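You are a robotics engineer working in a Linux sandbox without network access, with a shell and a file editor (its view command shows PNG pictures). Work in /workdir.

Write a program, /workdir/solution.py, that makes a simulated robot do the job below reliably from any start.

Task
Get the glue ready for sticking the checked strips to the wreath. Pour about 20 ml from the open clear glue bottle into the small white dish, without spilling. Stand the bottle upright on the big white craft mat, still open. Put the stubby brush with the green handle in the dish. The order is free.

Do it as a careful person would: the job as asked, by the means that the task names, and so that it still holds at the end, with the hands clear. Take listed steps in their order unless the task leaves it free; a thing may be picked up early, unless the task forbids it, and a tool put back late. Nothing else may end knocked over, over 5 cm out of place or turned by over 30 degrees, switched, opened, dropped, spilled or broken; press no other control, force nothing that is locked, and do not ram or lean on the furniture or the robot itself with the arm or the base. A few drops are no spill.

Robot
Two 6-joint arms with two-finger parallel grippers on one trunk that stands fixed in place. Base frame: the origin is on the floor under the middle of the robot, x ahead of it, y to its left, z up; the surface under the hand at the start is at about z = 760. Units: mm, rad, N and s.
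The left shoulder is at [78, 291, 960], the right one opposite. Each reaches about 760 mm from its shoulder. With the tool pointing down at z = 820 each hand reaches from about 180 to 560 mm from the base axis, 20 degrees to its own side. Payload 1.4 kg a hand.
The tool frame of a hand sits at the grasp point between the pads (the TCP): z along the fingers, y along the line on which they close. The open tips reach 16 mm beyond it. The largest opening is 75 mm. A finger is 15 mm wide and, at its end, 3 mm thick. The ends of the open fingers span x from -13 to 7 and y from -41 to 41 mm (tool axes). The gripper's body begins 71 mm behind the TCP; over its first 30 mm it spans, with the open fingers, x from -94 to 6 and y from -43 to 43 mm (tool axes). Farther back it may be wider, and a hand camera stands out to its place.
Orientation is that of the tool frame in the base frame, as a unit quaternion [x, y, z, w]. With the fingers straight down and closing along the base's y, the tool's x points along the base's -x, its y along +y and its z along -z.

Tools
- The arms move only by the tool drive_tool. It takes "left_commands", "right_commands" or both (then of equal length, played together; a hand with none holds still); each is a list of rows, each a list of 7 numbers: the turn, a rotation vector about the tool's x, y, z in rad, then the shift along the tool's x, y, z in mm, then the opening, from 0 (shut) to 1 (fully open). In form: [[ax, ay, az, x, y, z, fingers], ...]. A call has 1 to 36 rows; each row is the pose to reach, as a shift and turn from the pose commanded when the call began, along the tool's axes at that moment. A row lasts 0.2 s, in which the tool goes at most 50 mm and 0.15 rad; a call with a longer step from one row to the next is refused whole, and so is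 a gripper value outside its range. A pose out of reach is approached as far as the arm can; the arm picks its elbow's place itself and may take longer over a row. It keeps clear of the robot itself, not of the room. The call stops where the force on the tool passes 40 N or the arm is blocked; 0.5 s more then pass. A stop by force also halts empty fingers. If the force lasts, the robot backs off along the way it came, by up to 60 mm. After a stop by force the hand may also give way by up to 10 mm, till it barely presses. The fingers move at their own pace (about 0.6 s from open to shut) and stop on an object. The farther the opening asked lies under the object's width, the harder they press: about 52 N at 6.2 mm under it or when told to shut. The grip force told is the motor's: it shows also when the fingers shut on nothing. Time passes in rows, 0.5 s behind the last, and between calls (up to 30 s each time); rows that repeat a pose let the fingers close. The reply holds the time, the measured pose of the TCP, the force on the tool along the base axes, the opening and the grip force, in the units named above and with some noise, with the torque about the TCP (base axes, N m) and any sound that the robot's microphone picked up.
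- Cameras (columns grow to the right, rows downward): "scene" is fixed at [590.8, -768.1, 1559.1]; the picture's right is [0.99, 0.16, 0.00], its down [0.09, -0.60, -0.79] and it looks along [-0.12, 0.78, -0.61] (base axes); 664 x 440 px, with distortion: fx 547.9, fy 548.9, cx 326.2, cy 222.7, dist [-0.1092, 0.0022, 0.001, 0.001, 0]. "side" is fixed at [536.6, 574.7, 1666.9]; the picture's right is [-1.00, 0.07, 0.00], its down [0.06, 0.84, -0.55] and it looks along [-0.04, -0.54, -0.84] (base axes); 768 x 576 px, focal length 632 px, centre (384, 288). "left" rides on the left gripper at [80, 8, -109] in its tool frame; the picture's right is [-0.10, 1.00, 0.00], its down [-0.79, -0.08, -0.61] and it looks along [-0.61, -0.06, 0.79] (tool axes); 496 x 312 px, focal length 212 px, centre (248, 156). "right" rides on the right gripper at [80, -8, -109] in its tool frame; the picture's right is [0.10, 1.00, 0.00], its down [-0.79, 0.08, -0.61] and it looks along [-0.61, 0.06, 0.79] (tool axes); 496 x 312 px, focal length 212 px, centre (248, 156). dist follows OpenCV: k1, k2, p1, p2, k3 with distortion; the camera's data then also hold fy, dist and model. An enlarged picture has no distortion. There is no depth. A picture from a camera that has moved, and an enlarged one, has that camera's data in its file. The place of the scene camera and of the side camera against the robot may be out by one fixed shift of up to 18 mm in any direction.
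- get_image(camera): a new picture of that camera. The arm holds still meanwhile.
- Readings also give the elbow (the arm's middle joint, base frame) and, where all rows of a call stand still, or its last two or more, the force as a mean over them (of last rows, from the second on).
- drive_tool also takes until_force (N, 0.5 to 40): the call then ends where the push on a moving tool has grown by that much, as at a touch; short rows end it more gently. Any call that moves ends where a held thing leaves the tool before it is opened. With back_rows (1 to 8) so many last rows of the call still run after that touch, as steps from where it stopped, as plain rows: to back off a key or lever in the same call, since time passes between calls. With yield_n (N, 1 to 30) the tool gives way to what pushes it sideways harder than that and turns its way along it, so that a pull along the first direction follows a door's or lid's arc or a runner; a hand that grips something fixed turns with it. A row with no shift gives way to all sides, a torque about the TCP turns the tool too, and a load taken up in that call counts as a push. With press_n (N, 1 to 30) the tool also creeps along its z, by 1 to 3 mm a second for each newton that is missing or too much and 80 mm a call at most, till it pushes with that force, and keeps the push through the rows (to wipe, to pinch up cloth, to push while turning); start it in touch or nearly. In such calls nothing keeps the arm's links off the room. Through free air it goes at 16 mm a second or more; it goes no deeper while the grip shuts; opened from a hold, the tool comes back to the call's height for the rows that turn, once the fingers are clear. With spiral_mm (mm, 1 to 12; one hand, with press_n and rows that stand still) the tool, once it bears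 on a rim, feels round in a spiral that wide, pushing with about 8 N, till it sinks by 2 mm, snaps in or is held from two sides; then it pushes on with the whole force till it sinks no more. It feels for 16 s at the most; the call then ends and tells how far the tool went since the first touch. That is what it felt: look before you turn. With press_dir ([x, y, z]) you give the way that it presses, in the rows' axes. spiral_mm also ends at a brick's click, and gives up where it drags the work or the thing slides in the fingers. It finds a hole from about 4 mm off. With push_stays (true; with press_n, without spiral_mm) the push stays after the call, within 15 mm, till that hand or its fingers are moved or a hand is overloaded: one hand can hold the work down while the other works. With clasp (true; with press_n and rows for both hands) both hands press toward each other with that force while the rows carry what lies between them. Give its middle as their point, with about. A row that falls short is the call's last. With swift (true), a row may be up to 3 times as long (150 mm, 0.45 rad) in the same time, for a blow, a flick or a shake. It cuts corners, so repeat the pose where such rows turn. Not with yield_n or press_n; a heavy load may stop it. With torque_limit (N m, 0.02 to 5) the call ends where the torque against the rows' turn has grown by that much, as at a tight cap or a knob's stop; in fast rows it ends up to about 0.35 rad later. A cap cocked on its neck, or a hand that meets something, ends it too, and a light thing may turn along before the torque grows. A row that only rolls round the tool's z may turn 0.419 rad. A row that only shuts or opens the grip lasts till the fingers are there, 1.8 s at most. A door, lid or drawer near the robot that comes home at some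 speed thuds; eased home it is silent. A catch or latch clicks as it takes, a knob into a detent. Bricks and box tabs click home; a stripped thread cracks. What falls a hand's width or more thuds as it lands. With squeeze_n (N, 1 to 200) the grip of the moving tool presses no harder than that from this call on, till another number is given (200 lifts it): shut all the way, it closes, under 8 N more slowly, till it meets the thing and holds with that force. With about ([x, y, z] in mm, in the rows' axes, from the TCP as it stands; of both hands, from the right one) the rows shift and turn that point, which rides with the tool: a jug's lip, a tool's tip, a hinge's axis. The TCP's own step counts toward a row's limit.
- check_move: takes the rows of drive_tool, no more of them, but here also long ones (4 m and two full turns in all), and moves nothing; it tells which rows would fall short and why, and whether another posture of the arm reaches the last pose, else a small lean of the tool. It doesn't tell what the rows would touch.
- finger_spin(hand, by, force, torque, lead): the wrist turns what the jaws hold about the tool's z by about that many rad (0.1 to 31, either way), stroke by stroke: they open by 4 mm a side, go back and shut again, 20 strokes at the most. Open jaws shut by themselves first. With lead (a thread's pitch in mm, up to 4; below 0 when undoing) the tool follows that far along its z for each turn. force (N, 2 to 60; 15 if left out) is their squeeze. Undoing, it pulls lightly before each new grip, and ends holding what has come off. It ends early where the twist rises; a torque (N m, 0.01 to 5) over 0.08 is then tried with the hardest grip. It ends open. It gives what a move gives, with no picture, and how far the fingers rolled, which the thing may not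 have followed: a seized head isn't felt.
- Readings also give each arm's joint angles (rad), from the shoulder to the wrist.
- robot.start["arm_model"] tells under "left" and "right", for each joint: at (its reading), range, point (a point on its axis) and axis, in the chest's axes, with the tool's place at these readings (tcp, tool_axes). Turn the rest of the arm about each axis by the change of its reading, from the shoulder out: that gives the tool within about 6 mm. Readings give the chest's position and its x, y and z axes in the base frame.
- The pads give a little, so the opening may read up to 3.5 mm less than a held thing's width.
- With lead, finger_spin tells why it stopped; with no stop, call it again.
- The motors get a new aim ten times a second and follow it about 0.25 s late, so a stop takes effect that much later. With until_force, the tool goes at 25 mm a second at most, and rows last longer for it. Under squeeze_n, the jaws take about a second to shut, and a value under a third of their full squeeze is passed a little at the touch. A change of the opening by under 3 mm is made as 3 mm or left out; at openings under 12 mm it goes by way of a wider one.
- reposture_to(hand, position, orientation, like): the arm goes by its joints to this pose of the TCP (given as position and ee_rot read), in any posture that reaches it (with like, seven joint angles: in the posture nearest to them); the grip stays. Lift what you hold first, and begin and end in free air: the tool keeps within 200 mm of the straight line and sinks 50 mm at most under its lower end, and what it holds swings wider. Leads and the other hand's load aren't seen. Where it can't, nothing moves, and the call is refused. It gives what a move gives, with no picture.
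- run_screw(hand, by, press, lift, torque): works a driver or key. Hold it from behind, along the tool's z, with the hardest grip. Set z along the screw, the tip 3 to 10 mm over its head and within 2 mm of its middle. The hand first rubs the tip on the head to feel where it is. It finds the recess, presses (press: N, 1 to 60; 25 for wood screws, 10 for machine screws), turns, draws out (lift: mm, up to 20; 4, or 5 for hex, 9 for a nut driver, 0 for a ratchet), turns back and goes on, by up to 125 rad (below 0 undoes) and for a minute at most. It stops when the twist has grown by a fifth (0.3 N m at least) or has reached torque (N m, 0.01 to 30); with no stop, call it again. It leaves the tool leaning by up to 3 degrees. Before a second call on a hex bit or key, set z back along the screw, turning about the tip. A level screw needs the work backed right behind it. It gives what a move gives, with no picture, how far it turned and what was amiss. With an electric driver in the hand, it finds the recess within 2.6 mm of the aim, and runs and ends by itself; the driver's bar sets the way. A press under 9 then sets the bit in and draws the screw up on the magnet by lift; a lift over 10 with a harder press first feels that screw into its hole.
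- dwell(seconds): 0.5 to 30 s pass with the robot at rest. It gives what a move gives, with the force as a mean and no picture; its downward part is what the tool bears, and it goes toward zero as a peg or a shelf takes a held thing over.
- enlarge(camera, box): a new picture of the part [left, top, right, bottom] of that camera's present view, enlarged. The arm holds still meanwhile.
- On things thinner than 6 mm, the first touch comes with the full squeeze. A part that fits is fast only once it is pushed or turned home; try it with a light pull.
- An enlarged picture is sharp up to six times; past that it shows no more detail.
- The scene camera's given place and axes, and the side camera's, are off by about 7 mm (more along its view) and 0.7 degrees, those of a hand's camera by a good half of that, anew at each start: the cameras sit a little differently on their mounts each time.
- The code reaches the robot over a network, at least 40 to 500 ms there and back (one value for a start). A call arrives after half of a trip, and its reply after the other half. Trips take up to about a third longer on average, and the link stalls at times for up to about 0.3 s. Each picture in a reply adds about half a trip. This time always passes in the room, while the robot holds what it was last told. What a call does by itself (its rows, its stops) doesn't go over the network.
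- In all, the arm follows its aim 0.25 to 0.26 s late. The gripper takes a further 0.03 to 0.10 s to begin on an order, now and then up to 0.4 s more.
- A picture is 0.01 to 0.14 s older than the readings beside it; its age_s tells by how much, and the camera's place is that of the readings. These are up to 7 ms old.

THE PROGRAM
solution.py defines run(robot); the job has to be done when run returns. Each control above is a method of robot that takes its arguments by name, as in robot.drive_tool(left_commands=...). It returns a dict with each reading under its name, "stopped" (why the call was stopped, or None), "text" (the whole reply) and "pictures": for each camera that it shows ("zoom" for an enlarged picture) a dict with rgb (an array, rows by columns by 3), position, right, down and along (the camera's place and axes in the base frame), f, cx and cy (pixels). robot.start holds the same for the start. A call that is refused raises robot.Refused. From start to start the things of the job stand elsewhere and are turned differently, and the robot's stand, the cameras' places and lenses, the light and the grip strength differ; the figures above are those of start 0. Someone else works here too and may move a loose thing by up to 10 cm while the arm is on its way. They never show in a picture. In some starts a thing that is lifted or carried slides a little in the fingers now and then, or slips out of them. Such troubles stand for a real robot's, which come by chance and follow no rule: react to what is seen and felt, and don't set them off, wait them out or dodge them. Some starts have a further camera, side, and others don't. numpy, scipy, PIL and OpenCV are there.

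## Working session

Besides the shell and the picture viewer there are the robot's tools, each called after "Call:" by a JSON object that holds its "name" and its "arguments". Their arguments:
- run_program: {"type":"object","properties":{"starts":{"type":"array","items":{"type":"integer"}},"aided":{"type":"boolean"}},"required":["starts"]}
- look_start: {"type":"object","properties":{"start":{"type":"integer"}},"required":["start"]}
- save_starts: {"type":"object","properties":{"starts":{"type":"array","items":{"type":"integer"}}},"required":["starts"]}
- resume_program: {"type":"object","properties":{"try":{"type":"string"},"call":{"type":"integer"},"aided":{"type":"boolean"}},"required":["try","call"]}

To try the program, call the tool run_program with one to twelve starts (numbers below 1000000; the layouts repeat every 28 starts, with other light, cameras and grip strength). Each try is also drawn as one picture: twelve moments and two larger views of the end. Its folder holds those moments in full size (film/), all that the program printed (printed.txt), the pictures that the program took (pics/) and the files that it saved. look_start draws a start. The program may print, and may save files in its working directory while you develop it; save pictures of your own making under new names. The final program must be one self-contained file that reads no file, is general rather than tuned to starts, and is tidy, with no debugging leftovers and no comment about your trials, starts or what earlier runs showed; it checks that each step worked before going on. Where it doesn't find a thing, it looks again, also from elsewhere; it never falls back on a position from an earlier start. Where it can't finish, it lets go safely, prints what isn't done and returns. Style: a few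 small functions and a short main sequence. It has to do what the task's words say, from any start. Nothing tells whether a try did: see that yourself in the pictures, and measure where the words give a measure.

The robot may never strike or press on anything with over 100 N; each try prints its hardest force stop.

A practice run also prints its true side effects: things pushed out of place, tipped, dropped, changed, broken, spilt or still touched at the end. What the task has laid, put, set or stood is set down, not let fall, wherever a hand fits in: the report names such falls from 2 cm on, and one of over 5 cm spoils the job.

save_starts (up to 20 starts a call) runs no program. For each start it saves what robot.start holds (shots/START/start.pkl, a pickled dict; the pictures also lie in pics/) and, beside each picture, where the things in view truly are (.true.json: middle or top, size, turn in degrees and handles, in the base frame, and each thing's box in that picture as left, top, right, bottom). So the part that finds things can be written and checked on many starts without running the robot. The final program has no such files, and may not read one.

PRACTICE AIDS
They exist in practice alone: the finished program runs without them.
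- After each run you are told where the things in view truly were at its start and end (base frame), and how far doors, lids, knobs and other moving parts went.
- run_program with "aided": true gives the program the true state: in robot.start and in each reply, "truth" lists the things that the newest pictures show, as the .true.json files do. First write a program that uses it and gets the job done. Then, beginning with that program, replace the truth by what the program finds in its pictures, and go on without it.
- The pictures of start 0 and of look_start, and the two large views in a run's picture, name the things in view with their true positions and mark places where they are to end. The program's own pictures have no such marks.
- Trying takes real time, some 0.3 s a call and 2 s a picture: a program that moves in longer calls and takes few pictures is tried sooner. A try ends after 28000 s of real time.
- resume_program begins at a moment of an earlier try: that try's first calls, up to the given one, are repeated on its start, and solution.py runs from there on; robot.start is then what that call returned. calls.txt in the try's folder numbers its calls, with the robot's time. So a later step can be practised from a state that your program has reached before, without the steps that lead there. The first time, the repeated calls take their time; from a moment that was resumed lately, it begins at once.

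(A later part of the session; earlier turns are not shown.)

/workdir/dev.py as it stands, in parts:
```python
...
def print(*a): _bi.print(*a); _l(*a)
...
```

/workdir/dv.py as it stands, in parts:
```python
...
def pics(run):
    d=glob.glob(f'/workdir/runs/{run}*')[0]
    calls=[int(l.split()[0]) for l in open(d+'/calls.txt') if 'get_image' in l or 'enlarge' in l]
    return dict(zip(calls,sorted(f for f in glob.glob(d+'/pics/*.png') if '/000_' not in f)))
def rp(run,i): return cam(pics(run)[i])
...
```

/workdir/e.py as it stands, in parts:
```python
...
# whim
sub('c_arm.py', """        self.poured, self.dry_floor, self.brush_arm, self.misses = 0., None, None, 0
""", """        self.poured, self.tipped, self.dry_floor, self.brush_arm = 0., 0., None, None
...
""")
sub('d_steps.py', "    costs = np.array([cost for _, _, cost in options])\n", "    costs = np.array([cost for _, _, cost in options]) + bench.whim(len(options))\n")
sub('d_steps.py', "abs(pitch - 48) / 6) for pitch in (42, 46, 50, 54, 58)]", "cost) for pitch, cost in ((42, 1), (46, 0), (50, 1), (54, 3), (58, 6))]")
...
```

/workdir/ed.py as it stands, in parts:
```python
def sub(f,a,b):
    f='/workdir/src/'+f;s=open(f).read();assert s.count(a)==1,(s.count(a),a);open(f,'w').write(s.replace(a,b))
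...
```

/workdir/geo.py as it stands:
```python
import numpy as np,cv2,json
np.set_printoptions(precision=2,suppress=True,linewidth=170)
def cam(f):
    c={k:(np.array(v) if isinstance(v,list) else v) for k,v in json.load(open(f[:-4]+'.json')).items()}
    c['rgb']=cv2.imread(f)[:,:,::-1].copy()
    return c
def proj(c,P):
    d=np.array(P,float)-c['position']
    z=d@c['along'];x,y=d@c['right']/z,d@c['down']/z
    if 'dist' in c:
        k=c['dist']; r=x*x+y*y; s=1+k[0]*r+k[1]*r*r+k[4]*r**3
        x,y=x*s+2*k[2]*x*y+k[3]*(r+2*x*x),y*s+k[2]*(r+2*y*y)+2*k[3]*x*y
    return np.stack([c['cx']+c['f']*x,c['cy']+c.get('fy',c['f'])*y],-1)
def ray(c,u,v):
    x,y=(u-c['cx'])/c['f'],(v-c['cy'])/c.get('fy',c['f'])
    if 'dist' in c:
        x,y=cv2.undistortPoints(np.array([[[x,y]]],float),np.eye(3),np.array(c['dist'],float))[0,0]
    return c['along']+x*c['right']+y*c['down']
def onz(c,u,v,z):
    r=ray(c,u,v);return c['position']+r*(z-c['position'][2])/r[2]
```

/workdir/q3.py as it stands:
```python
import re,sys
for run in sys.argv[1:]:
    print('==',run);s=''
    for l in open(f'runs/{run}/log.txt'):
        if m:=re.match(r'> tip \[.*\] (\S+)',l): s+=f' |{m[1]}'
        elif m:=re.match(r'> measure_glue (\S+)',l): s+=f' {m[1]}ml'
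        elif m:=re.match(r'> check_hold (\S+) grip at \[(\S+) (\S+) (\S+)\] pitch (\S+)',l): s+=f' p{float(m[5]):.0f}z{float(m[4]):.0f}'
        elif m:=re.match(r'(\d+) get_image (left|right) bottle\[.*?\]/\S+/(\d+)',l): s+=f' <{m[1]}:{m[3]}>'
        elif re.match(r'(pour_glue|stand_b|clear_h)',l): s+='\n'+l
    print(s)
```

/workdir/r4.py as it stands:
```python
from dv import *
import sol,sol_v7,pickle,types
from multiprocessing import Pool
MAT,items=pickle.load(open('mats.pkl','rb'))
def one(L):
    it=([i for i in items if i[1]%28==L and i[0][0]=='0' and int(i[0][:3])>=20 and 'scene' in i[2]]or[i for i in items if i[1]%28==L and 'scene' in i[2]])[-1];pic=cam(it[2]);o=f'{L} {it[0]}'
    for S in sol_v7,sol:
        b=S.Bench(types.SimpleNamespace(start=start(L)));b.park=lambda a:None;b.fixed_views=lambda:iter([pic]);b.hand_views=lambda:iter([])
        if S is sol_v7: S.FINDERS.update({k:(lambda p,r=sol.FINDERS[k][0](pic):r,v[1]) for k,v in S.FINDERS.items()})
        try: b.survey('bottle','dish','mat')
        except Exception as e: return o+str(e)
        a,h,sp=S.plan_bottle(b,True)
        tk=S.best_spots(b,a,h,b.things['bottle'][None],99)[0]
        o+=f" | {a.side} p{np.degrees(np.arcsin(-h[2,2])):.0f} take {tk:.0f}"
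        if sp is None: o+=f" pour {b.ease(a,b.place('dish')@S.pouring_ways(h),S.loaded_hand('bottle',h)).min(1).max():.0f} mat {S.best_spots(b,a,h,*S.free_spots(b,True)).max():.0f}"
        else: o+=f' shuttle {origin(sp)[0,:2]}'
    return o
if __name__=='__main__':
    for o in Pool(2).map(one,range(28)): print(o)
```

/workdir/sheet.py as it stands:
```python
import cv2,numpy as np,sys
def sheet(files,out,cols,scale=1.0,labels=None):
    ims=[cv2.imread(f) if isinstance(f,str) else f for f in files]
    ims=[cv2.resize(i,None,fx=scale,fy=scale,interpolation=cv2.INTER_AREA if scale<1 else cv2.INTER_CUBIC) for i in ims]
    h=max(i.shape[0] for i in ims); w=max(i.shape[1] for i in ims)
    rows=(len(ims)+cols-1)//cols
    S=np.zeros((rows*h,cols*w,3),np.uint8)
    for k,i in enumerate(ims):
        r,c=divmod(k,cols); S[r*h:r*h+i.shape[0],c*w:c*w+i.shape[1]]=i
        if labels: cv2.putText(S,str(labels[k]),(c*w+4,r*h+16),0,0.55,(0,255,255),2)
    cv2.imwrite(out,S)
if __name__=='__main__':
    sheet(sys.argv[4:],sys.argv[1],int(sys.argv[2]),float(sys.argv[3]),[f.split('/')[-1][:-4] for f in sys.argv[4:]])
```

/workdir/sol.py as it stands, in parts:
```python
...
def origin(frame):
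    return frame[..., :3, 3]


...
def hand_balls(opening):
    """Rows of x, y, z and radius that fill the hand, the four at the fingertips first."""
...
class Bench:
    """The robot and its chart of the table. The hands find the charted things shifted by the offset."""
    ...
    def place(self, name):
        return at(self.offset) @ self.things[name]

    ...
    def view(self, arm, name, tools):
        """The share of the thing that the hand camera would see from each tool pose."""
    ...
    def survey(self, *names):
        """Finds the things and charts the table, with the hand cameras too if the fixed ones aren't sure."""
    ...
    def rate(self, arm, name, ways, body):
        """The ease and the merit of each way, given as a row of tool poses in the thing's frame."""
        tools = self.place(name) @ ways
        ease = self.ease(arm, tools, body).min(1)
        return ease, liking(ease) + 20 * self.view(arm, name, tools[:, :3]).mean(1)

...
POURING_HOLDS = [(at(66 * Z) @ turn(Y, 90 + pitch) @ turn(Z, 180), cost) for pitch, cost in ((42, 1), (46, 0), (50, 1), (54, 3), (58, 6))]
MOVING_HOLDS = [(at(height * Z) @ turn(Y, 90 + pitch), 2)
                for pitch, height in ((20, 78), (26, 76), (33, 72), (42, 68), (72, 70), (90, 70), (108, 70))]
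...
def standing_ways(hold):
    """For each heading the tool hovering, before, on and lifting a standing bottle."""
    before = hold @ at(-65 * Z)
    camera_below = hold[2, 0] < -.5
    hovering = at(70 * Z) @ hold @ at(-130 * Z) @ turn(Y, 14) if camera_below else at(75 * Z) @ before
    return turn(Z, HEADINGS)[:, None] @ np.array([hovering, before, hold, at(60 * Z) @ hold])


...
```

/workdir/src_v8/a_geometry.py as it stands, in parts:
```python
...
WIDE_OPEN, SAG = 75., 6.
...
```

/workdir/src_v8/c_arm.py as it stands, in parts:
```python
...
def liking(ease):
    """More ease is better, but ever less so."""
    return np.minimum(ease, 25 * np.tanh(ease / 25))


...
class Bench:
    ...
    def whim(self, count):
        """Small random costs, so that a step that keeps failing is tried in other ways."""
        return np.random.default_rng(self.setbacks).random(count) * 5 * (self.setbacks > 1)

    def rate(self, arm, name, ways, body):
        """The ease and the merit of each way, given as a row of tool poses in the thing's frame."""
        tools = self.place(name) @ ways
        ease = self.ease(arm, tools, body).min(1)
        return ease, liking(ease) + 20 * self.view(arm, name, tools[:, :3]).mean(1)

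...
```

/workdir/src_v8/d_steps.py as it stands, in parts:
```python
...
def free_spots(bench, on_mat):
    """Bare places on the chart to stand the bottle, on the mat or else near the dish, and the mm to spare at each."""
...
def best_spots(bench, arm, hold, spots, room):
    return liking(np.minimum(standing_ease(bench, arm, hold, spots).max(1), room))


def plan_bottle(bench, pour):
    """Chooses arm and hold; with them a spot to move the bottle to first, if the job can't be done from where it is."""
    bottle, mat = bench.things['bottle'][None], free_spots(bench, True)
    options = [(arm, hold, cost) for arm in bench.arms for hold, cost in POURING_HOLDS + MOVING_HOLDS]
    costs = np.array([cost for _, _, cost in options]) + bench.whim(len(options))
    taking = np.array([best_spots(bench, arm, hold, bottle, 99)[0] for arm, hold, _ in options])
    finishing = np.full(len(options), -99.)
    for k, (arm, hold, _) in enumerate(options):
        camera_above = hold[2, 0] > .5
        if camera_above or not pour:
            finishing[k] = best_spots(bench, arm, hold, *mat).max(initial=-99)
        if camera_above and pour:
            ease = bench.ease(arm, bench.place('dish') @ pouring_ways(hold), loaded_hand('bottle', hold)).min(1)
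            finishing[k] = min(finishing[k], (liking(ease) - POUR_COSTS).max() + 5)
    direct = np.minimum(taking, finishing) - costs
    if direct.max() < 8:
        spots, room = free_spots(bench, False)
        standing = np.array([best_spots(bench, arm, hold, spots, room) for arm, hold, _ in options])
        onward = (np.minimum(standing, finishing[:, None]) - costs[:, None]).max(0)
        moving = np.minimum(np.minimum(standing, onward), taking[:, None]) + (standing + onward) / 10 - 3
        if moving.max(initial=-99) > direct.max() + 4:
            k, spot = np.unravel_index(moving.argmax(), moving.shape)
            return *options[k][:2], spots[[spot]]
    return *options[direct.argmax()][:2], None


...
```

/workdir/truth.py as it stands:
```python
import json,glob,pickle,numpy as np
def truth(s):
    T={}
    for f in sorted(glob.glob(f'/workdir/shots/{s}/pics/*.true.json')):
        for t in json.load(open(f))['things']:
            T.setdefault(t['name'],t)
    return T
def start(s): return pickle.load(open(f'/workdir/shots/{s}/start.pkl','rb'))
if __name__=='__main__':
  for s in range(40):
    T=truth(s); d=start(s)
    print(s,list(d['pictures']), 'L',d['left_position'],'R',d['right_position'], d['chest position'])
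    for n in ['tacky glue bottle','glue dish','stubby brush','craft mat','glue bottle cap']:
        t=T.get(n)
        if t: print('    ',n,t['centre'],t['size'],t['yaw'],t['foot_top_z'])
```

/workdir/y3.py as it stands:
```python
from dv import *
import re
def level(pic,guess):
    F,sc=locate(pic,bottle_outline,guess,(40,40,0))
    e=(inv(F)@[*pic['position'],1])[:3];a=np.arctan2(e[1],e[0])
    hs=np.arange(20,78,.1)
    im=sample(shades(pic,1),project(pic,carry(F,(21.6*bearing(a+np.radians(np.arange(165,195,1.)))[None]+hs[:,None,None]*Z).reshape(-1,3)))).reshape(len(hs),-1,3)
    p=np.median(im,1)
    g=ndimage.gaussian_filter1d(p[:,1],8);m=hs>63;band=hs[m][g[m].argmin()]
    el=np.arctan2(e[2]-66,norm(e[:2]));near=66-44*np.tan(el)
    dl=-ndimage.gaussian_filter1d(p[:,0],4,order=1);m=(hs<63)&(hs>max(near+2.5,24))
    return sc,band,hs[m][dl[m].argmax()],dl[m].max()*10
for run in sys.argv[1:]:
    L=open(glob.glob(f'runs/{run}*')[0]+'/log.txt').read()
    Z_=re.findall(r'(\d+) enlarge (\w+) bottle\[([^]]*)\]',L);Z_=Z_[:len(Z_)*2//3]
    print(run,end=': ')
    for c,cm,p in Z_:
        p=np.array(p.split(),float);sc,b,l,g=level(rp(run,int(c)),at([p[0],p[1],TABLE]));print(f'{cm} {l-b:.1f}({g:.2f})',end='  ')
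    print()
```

```bash
cd /workdir; cp sol.py sol_v8.py; cat > s1.py <<'E'
from dv import *
import sol,types
def bench(pic,L):
    b=Bench(types.SimpleNamespace(start=start(L)));b.park=lambda a:None;b.fixed_views=lambda:iter([pic]);b.hand_views=lambda:iter([]);b.survey('bottle','dish','mat');return b
for run,c,L in ('032_start130',7,18),('029_start102',5,18),('032_start105',None,21):
    if c is None: c=min(k for k,f in pics(run).items() if 'scene' in f and k>2)
    b=bench(rp(run,c),L);print(run,origin(b.things['bottle']))
    for arm in b.arms:
        for hold,cost in POURING_HOLDS+MOVING_HOLDS:
            w=standing_ways(hold);e,m=b.rate(arm,'bottle',w,hand_balls(75));k=m.argmax()
            if e.max()>-10: print(arm.side,f'{np.degrees(np.arctan2(-hold[2,2],hold[0,2])):.0f}',hold[2,0]>0,f'ease {e.max():.0f} best {k} {e[k]:.0f} merit {m[k]-20:.0f}',b.view(arm,'bottle',b.place('bottle')@w[k]))
E
python3 s1.py; grep -h "view" runs/032_start130/log.txt | head -8
```

```text
032_start130 [ 158. -480.  760.]
right 42 True ease -9 best 4 -9 merit -9 [1. 1. 1. 1.]
right 46 True ease -4 best 5 -4 merit -4 [1. 1. 1. 1.]
right 50 True ease -3 best 5 -3 merit -3 [1. 1. 1. 1.]
right 54 True ease 1 best 6 1 merit 1 [1. 1. 1. 1.]
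right 58 True ease 2 best 7 2 merit 2 [1. 1. 1. 1.]
right 42 False ease -6 best 34 -10 merit -10 [1.   1.   1.   0.75]
right 72 False ease 24 best 34 13 merit 12 [1. 1. 1. 1.]
right 90 False ease 35 best 38 35 merit 22 [1. 1. 1. 1.]
right 108 True ease 11 best 32 11 merit 10 [1. 1. 1. 1.]
029_start102 [ 142. -484.  760.]
right 42 True ease -10 best 3 -10 merit -10 [1. 1. 1. 1.]
right 46 True ease -5 best 4 -5 merit -5 [1. 1. 1. 1.]
right 50 True ease 0 best 5 0 merit 0 [1. 1. 1. 1.]
right 54 True ease 1 best 5 1 merit 1 [1. 1. 1. 1.]
right 58 True ease 4 best 6 4 merit 4 [1. 1. 1. 1.]
right 42 False ease -7 best 46 -20 merit -20 [1.   1.   1.   0.75]
right 72 False ease 22 best 36 22 merit 13 [1.   0.75 0.5  0.75]
right 90 False ease 34 best 37 34 merit 22 [1. 1. 1. 1.]
right 108 True ease 12 best 32 12 merit 11 [1. 1. 1. 1.]
032_start105 [ 150. -480.  760.]
right 42 True ease -9 best 4 -9 merit -9 [1. 1. 1. 1.]
right 46 True ease -8 best 4 -8 merit -8 [1. 1. 1. 1.]
right 50 True ease -3 best 5 -3 merit -3 [1. 1. 1. 1.]
right 54 True ease 1 best 6 1 merit 1 [1. 1. 1. 1.]
right 58 True ease 1 best 6 1 merit 1 [1. 1. 1. 1.]
right 42 False ease -10 best 46 -18 merit -18 [1.   1.   1.   0.75]
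right 72 False ease 24 best 36 24 merit 10 [0.75 0.5  0.5  0.75]
right 90 False ease 34 best 38 33 merit 22 [1. 1. 1. 1.]
right 108 True ease 11 best 32 11 merit 10 [1. 1. 1. 1.]
> offset [-5. 6.8 -0.8] view 0.75
> offset [-2.1 4.6 -4.5] view 0.75
> offset [-0.7 1.5 -6.] view 0.50
> offset [-4.9 8. 0.3] view 0.75
> offset [-2.3 5.2 -4.2] view 0.75
> offset [-2.3 5.8 -2.5] view 0.50
> offset [-3.1 7.1 -1.9] view 0.75
> offset [-1.4 3.7 -3.2] view 0.50
```

```bash
cd /workdir; python3 - <<'E'
from ed import *
sub('d_steps.py',"""    bottle, mat = bench.things['bottle'][None], free_spots(bench, True)
    options = [(arm, hold, cost) for arm in bench.arms for hold, cost in POURING_HOLDS + MOVING_HOLDS]
    costs = np.array([cost for _, _, cost in options]) + bench.whim(len(options))
    taking = np.array([best_spots(bench, arm, hold, bottle, 99)[0] for arm, hold, _ in options])
    finishing = np.full(len(options), -99.)
""","""    options = [(arm, hold, cost) for arm in bench.arms for hold, cost in POURING_HOLDS + MOVING_HOLDS]
    whims, mat = bench.whim(len(options)), free_spots(bench, True)
    costs = np.array([cost for _, _, cost in options]) + whims
    taking = np.array([bench.rate(arm, 'bottle', standing_ways(hold), hand_balls(WIDE_OPEN))[1].max() for arm, hold, _ in options])
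    finishing = np.full(len(options), -99.)
""")
sub('d_steps.py',"(standing + onward) / 10 - 3\n","(standing + onward) / 10 - 3 - whims[:, None]\n")
sub('c_arm.py',"liking(ease) + 20 * self.view(arm, name, tools[:, :3]).mean(1)","liking(ease) - 20 * (1 - self.view(arm, name, tools[:, :3]).mean(1))")
E
./mk.sh; sed -i 's/sol_v7/sol_v8/g' r4.py; time python3 r4.py
```

```text
0 024_start28 | left p42 take 11 pour 20 mat 16 | left p42 take 11 pour 20 mat 16
1 026_start57 | left p50 take 14 pour 21 mat 15 | left p50 take 14 pour 21 mat 15
2 024_start30 | left p46 take 20 pour 19 mat 19 | left p46 take 20 pour 19 mat 19
3 029_start87 | right p20 take 14 shuttle [264. 120.] | right p20 take 14 shuttle [348. 148.]
4 029_start88 | right p50 take 14 pour 20 mat 18 | right p50 take 14 pour 20 mat 18
5 029_start33 | left p46 take 19 pour 19 mat 20 | left p46 take 19 pour 19 mat 20
6 029_start34 | right p46 take 18 pour 20 mat 13 | right p46 take 18 pour 20 mat 13
7 029_start91 | left p50 take 13 pour 20 mat 17 | left p50 take 13 pour 20 mat 17
8 024_start36 | right p58 take 18 pour 20 mat 21 | right p58 take 18 pour 20 mat 21
9 024_start37 | left p50 take 15 pour 20 mat 22 | left p50 take 15 pour 20 mat 22
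10 029_start94 | right p58 take 18 pour 18 mat 21 | right p58 take 18 pour 18 mat 21
11 024_start39 | right p58 take 18 pour 20 mat 19 | right p58 take 18 pour 20 mat 19
12 021_start40 | right p42 take 13 pour 20 mat 13 | right p42 take 13 pour 20 mat 13
13 029_start97 | right p46 take 12 pour 20 mat 17 | right p46 take 12 pour 20 mat 17
14 028_start14 | right p42 take 25 shuttle [320. 260.] | right p42 take 25 shuttle [320. 260.]
15 028_start43 | right p42 take 16 pour 20 mat 13 | right p42 take 16 pour 20 mat 13
16 024_start44 | right p50 take 14 pour 20 mat 19 | right p50 take 14 pour 20 mat 19
17 024_start45 | left p46 take 19 pour 18 mat 20 | left p46 take 19 pour 18 mat 20
18 029_start102 | right p90 take 22 shuttle [ 376. -328.] | right p90 take 22 shuttle [ 376. -328.]
19 028_start75 | right p33 take 22 shuttle [348. 120.] | right p33 take 22 shuttle [348. 120.]
20 025_start48 | right p46 take 20 pour 20 mat 16 | right p46 take 20 pour 20 mat 16
21 029_start105 | right p90 take 22 shuttle [ 320. -328.] | right p90 take 22 shuttle [ 320. -328.]
22 029_start106 | left p33 take 22 shuttle [376.  36.] | left p33 take 22 shuttle [376.  36.]
23 024_start51 | right p46 take 20 pour 20 mat 19 | right p46 take 20 pour 20 mat 19
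24 029_start108 | left p50 take 15 pour 20 mat 22 | left p50 take 15 pour 20 mat 22
25 024_start53 | left p46 take 11 pour 20 mat 19 | left p46 take 11 pour 20 mat 19
26 029_start110 | right p46 take 20 pour 20 mat 20 | right p46 take 20 pour 20 mat 20
27 shot27 | left p46 take 20 pour 19 mat 20 | left p46 take 20 pour 19 mat 20
real	2m49.055s
user	4m48.965s
sys	0m12.588s
```

```bash
cd /workdir; grep -v "^> offset" runs/032_start94/log.txt | grep -n -B28 -A6 "missed the brush" | cut -c1-170; python3 q3.py 032_start123; grep -H "bottle_is_on_mat" runs/032*/log.txt | grep -v start130; python3 y3.py $(ls runs | grep ^032)
```

```text
306-143 get_image right bottle[569 -199 820]/2/0
307-> locate bottle 0.79 [577.5 -187.9 766.6] lean[-2.3 -0.9] yaw-0
308-144 t480 r 20r [322 -593 1005] F [7 -4 3] w 74.5 err [1 0 -4] 0.8d
309-145 t485 r 20r [-14 -513 980] F [0 -3 1] w 74.5 err [-2 -2 3] 0.5d
310-146 get_image scene
311-> locate bottle 0.95 [554. -196. 760.] yaw0
312-> locate dish 1.14 [394. -100. 760.] yaw0
313-> find_mat 0.83 [676. -4. 760.] yaw88
314-> bottle_is_on_mat True inside 99
315-147 get_image scene
316-> find_brush 0.92 [232.7 -177.2 760.] yaw150
317-> locate dish 1.15 [394. -100. 760.] yaw0
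318-> locate bottle 0.96 [554. -196. 760.] yaw0
319-148 t497 r 18r [272 -161 921] F [0 -1 2] w 64.4 err [5 5 2] 0.8d
320-149 get_image right
321-> find_brush 0.92 [254.7 -179.7 766.] yaw150
322-> hover brush right 75 [0 0 85 180] ease [63.9 58.9 20.2]
323-150 t499 r 7r [257 -182 829] F [-1 1 2] w 64.4 err [-1 0 0] 0.4d
324-151 get_image right
325-> find_brush 0.88 [252.3 -181.7 766.] yaw150
326-152 t501 r 2r [255 -183 812] F [0 1 1] w 64.4 err [-1 0 -1] 0.5d
327-153 t505 r 18r [254 -183 777] F [0 0 2] w 64.4 press=3 err [0 0 -34] 0.4d
328-154 t509 r 18r [256 -183 775] F [0 -1 7] w 64.4 press=3 err [1 1 -2] 0.7d
329-155 get_image right
330-> find_brush 0.92 [252.6 -181.4 759.3] yaw150
331-156 t511 r 1r [256 -183 776] F [2 0 6] w 64.4 err [0 0 0] 0.7d
332-157 t515 r 18r [257 -181 775] F [1 0 5] w 49.7 press=3 err [2 2 -1] 1.5d
333-158 t523 r 12r [258 -181 775] F [2 0 8] w 37.8 press=3 squee=5 err [0 0 0] 1.5d
334:put_brush: the fingers missed the brush
335-159 t524 r 1r [250 -193 777] F [2 -4 12] w 74.5 err [-7 -12 2] 2.1d
336-160 t528 r 14r [252 -187 927] F [0 -1 -4] w 74.9 err [1 6 -13] 0.9d
337-161 t531 r 15r [-8 -511 982] F [2 -1 0] w 74.9 err [4 0 5] 0.4d
338-162 get_image scene
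339-> find_brush 0.90 [232.9 -175.5 760.] yaw150
340-> locate dish 1.14 [394. -100. 760.] yaw0
== 032_start123
 <17:0> p53z64 <21:39> p56z87 <25:62> 0.0ml p60z92
pour_glue: the bottle has to be taken anew, at 0 ml
 <30:6> p67z94 <37:0> <52:0> p52z66 <56:41> p53z87 <60:38> 0.7ml p53z86
pour_glue: the bottle has to be taken anew, at 1 ml
 <65:23> p51z109 <72:0> <87:0> p52z66 <91:40> p51z64 <95:63> 0.5ml p53z63 |76.1 0.0ml p54z63 |77.4 0.0ml p54z65 |80.0 0.3ml p54z64 |82.6 5.1ml p55z64 |82.2 7.0ml p55z65 |83.4 12.2ml p55z64 |84.0 15.6ml p55z63 |84.5 17.3ml p55z63 |85.5 18.5ml p55z64 |85.7 21.0ml p55z63 <129:3> p55z65 <136:0>
runs/032_start105/log.txt:> bottle_is_on_mat True inside 89
runs/032_start120/log.txt:> bottle_is_on_mat True inside 96
runs/032_start122/log.txt:> bottle_is_on_mat True inside 104
runs/032_start123/log.txt:> bottle_is_on_mat True inside 88
runs/032_start126/log.txt:> bottle_is_on_mat True inside 68
runs/032_start131/log.txt:> bottle_is_on_mat True inside 60
runs/032_start34/log.txt:> bottle_is_on_mat True inside 57
runs/032_start87/log.txt:> bottle_is_on_mat True inside 88
runs/032_start94/log.txt:> bottle_is_on_mat True inside 99
032_start105: side -21.8(0.23)  scene -22.7(0.17)  side -10.8(0.02)  scene -35.8(0.18)  
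032_start120: side -7.2(0.25)  scene -6.7(0.23)  side -20.5(0.26)  scene -19.9(0.25)  
032_start122: side -9.4(0.20)  scene -8.7(0.22)  side -22.4(0.29)  scene -22.2(0.26)  
032_start123: side -17.2(0.21)  scene -7.8(0.24)  side -21.6(0.21)  scene -20.2(0.23)  
032_start126: side -23.3(0.13)  scene -22.9(0.18)  side -25.4(0.01)  scene -36.5(0.18)  
032_start130: side -12.4(0.32)  scene -12.6(0.16)  side -12.4(0.33)  scene -12.8(0.25)  
032_start131: side -22.7(0.38)  scene -23.1(0.25)  side -35.7(0.29)  scene -35.6(0.23)  
032_start34: side -13.3(0.17)  scene -12.7(0.22)  side -27.3(0.20)  scene -27.4(0.19)  
032_start87: side -18.9(0.32)  scene -20.1(0.15)  side -13.5(0.01)  scene -31.5(0.24)  
032_start94: side -18.1(0.28)  scene -18.5(0.20)  side -30.8(0.36)  scene -31.1(0.20)  
```

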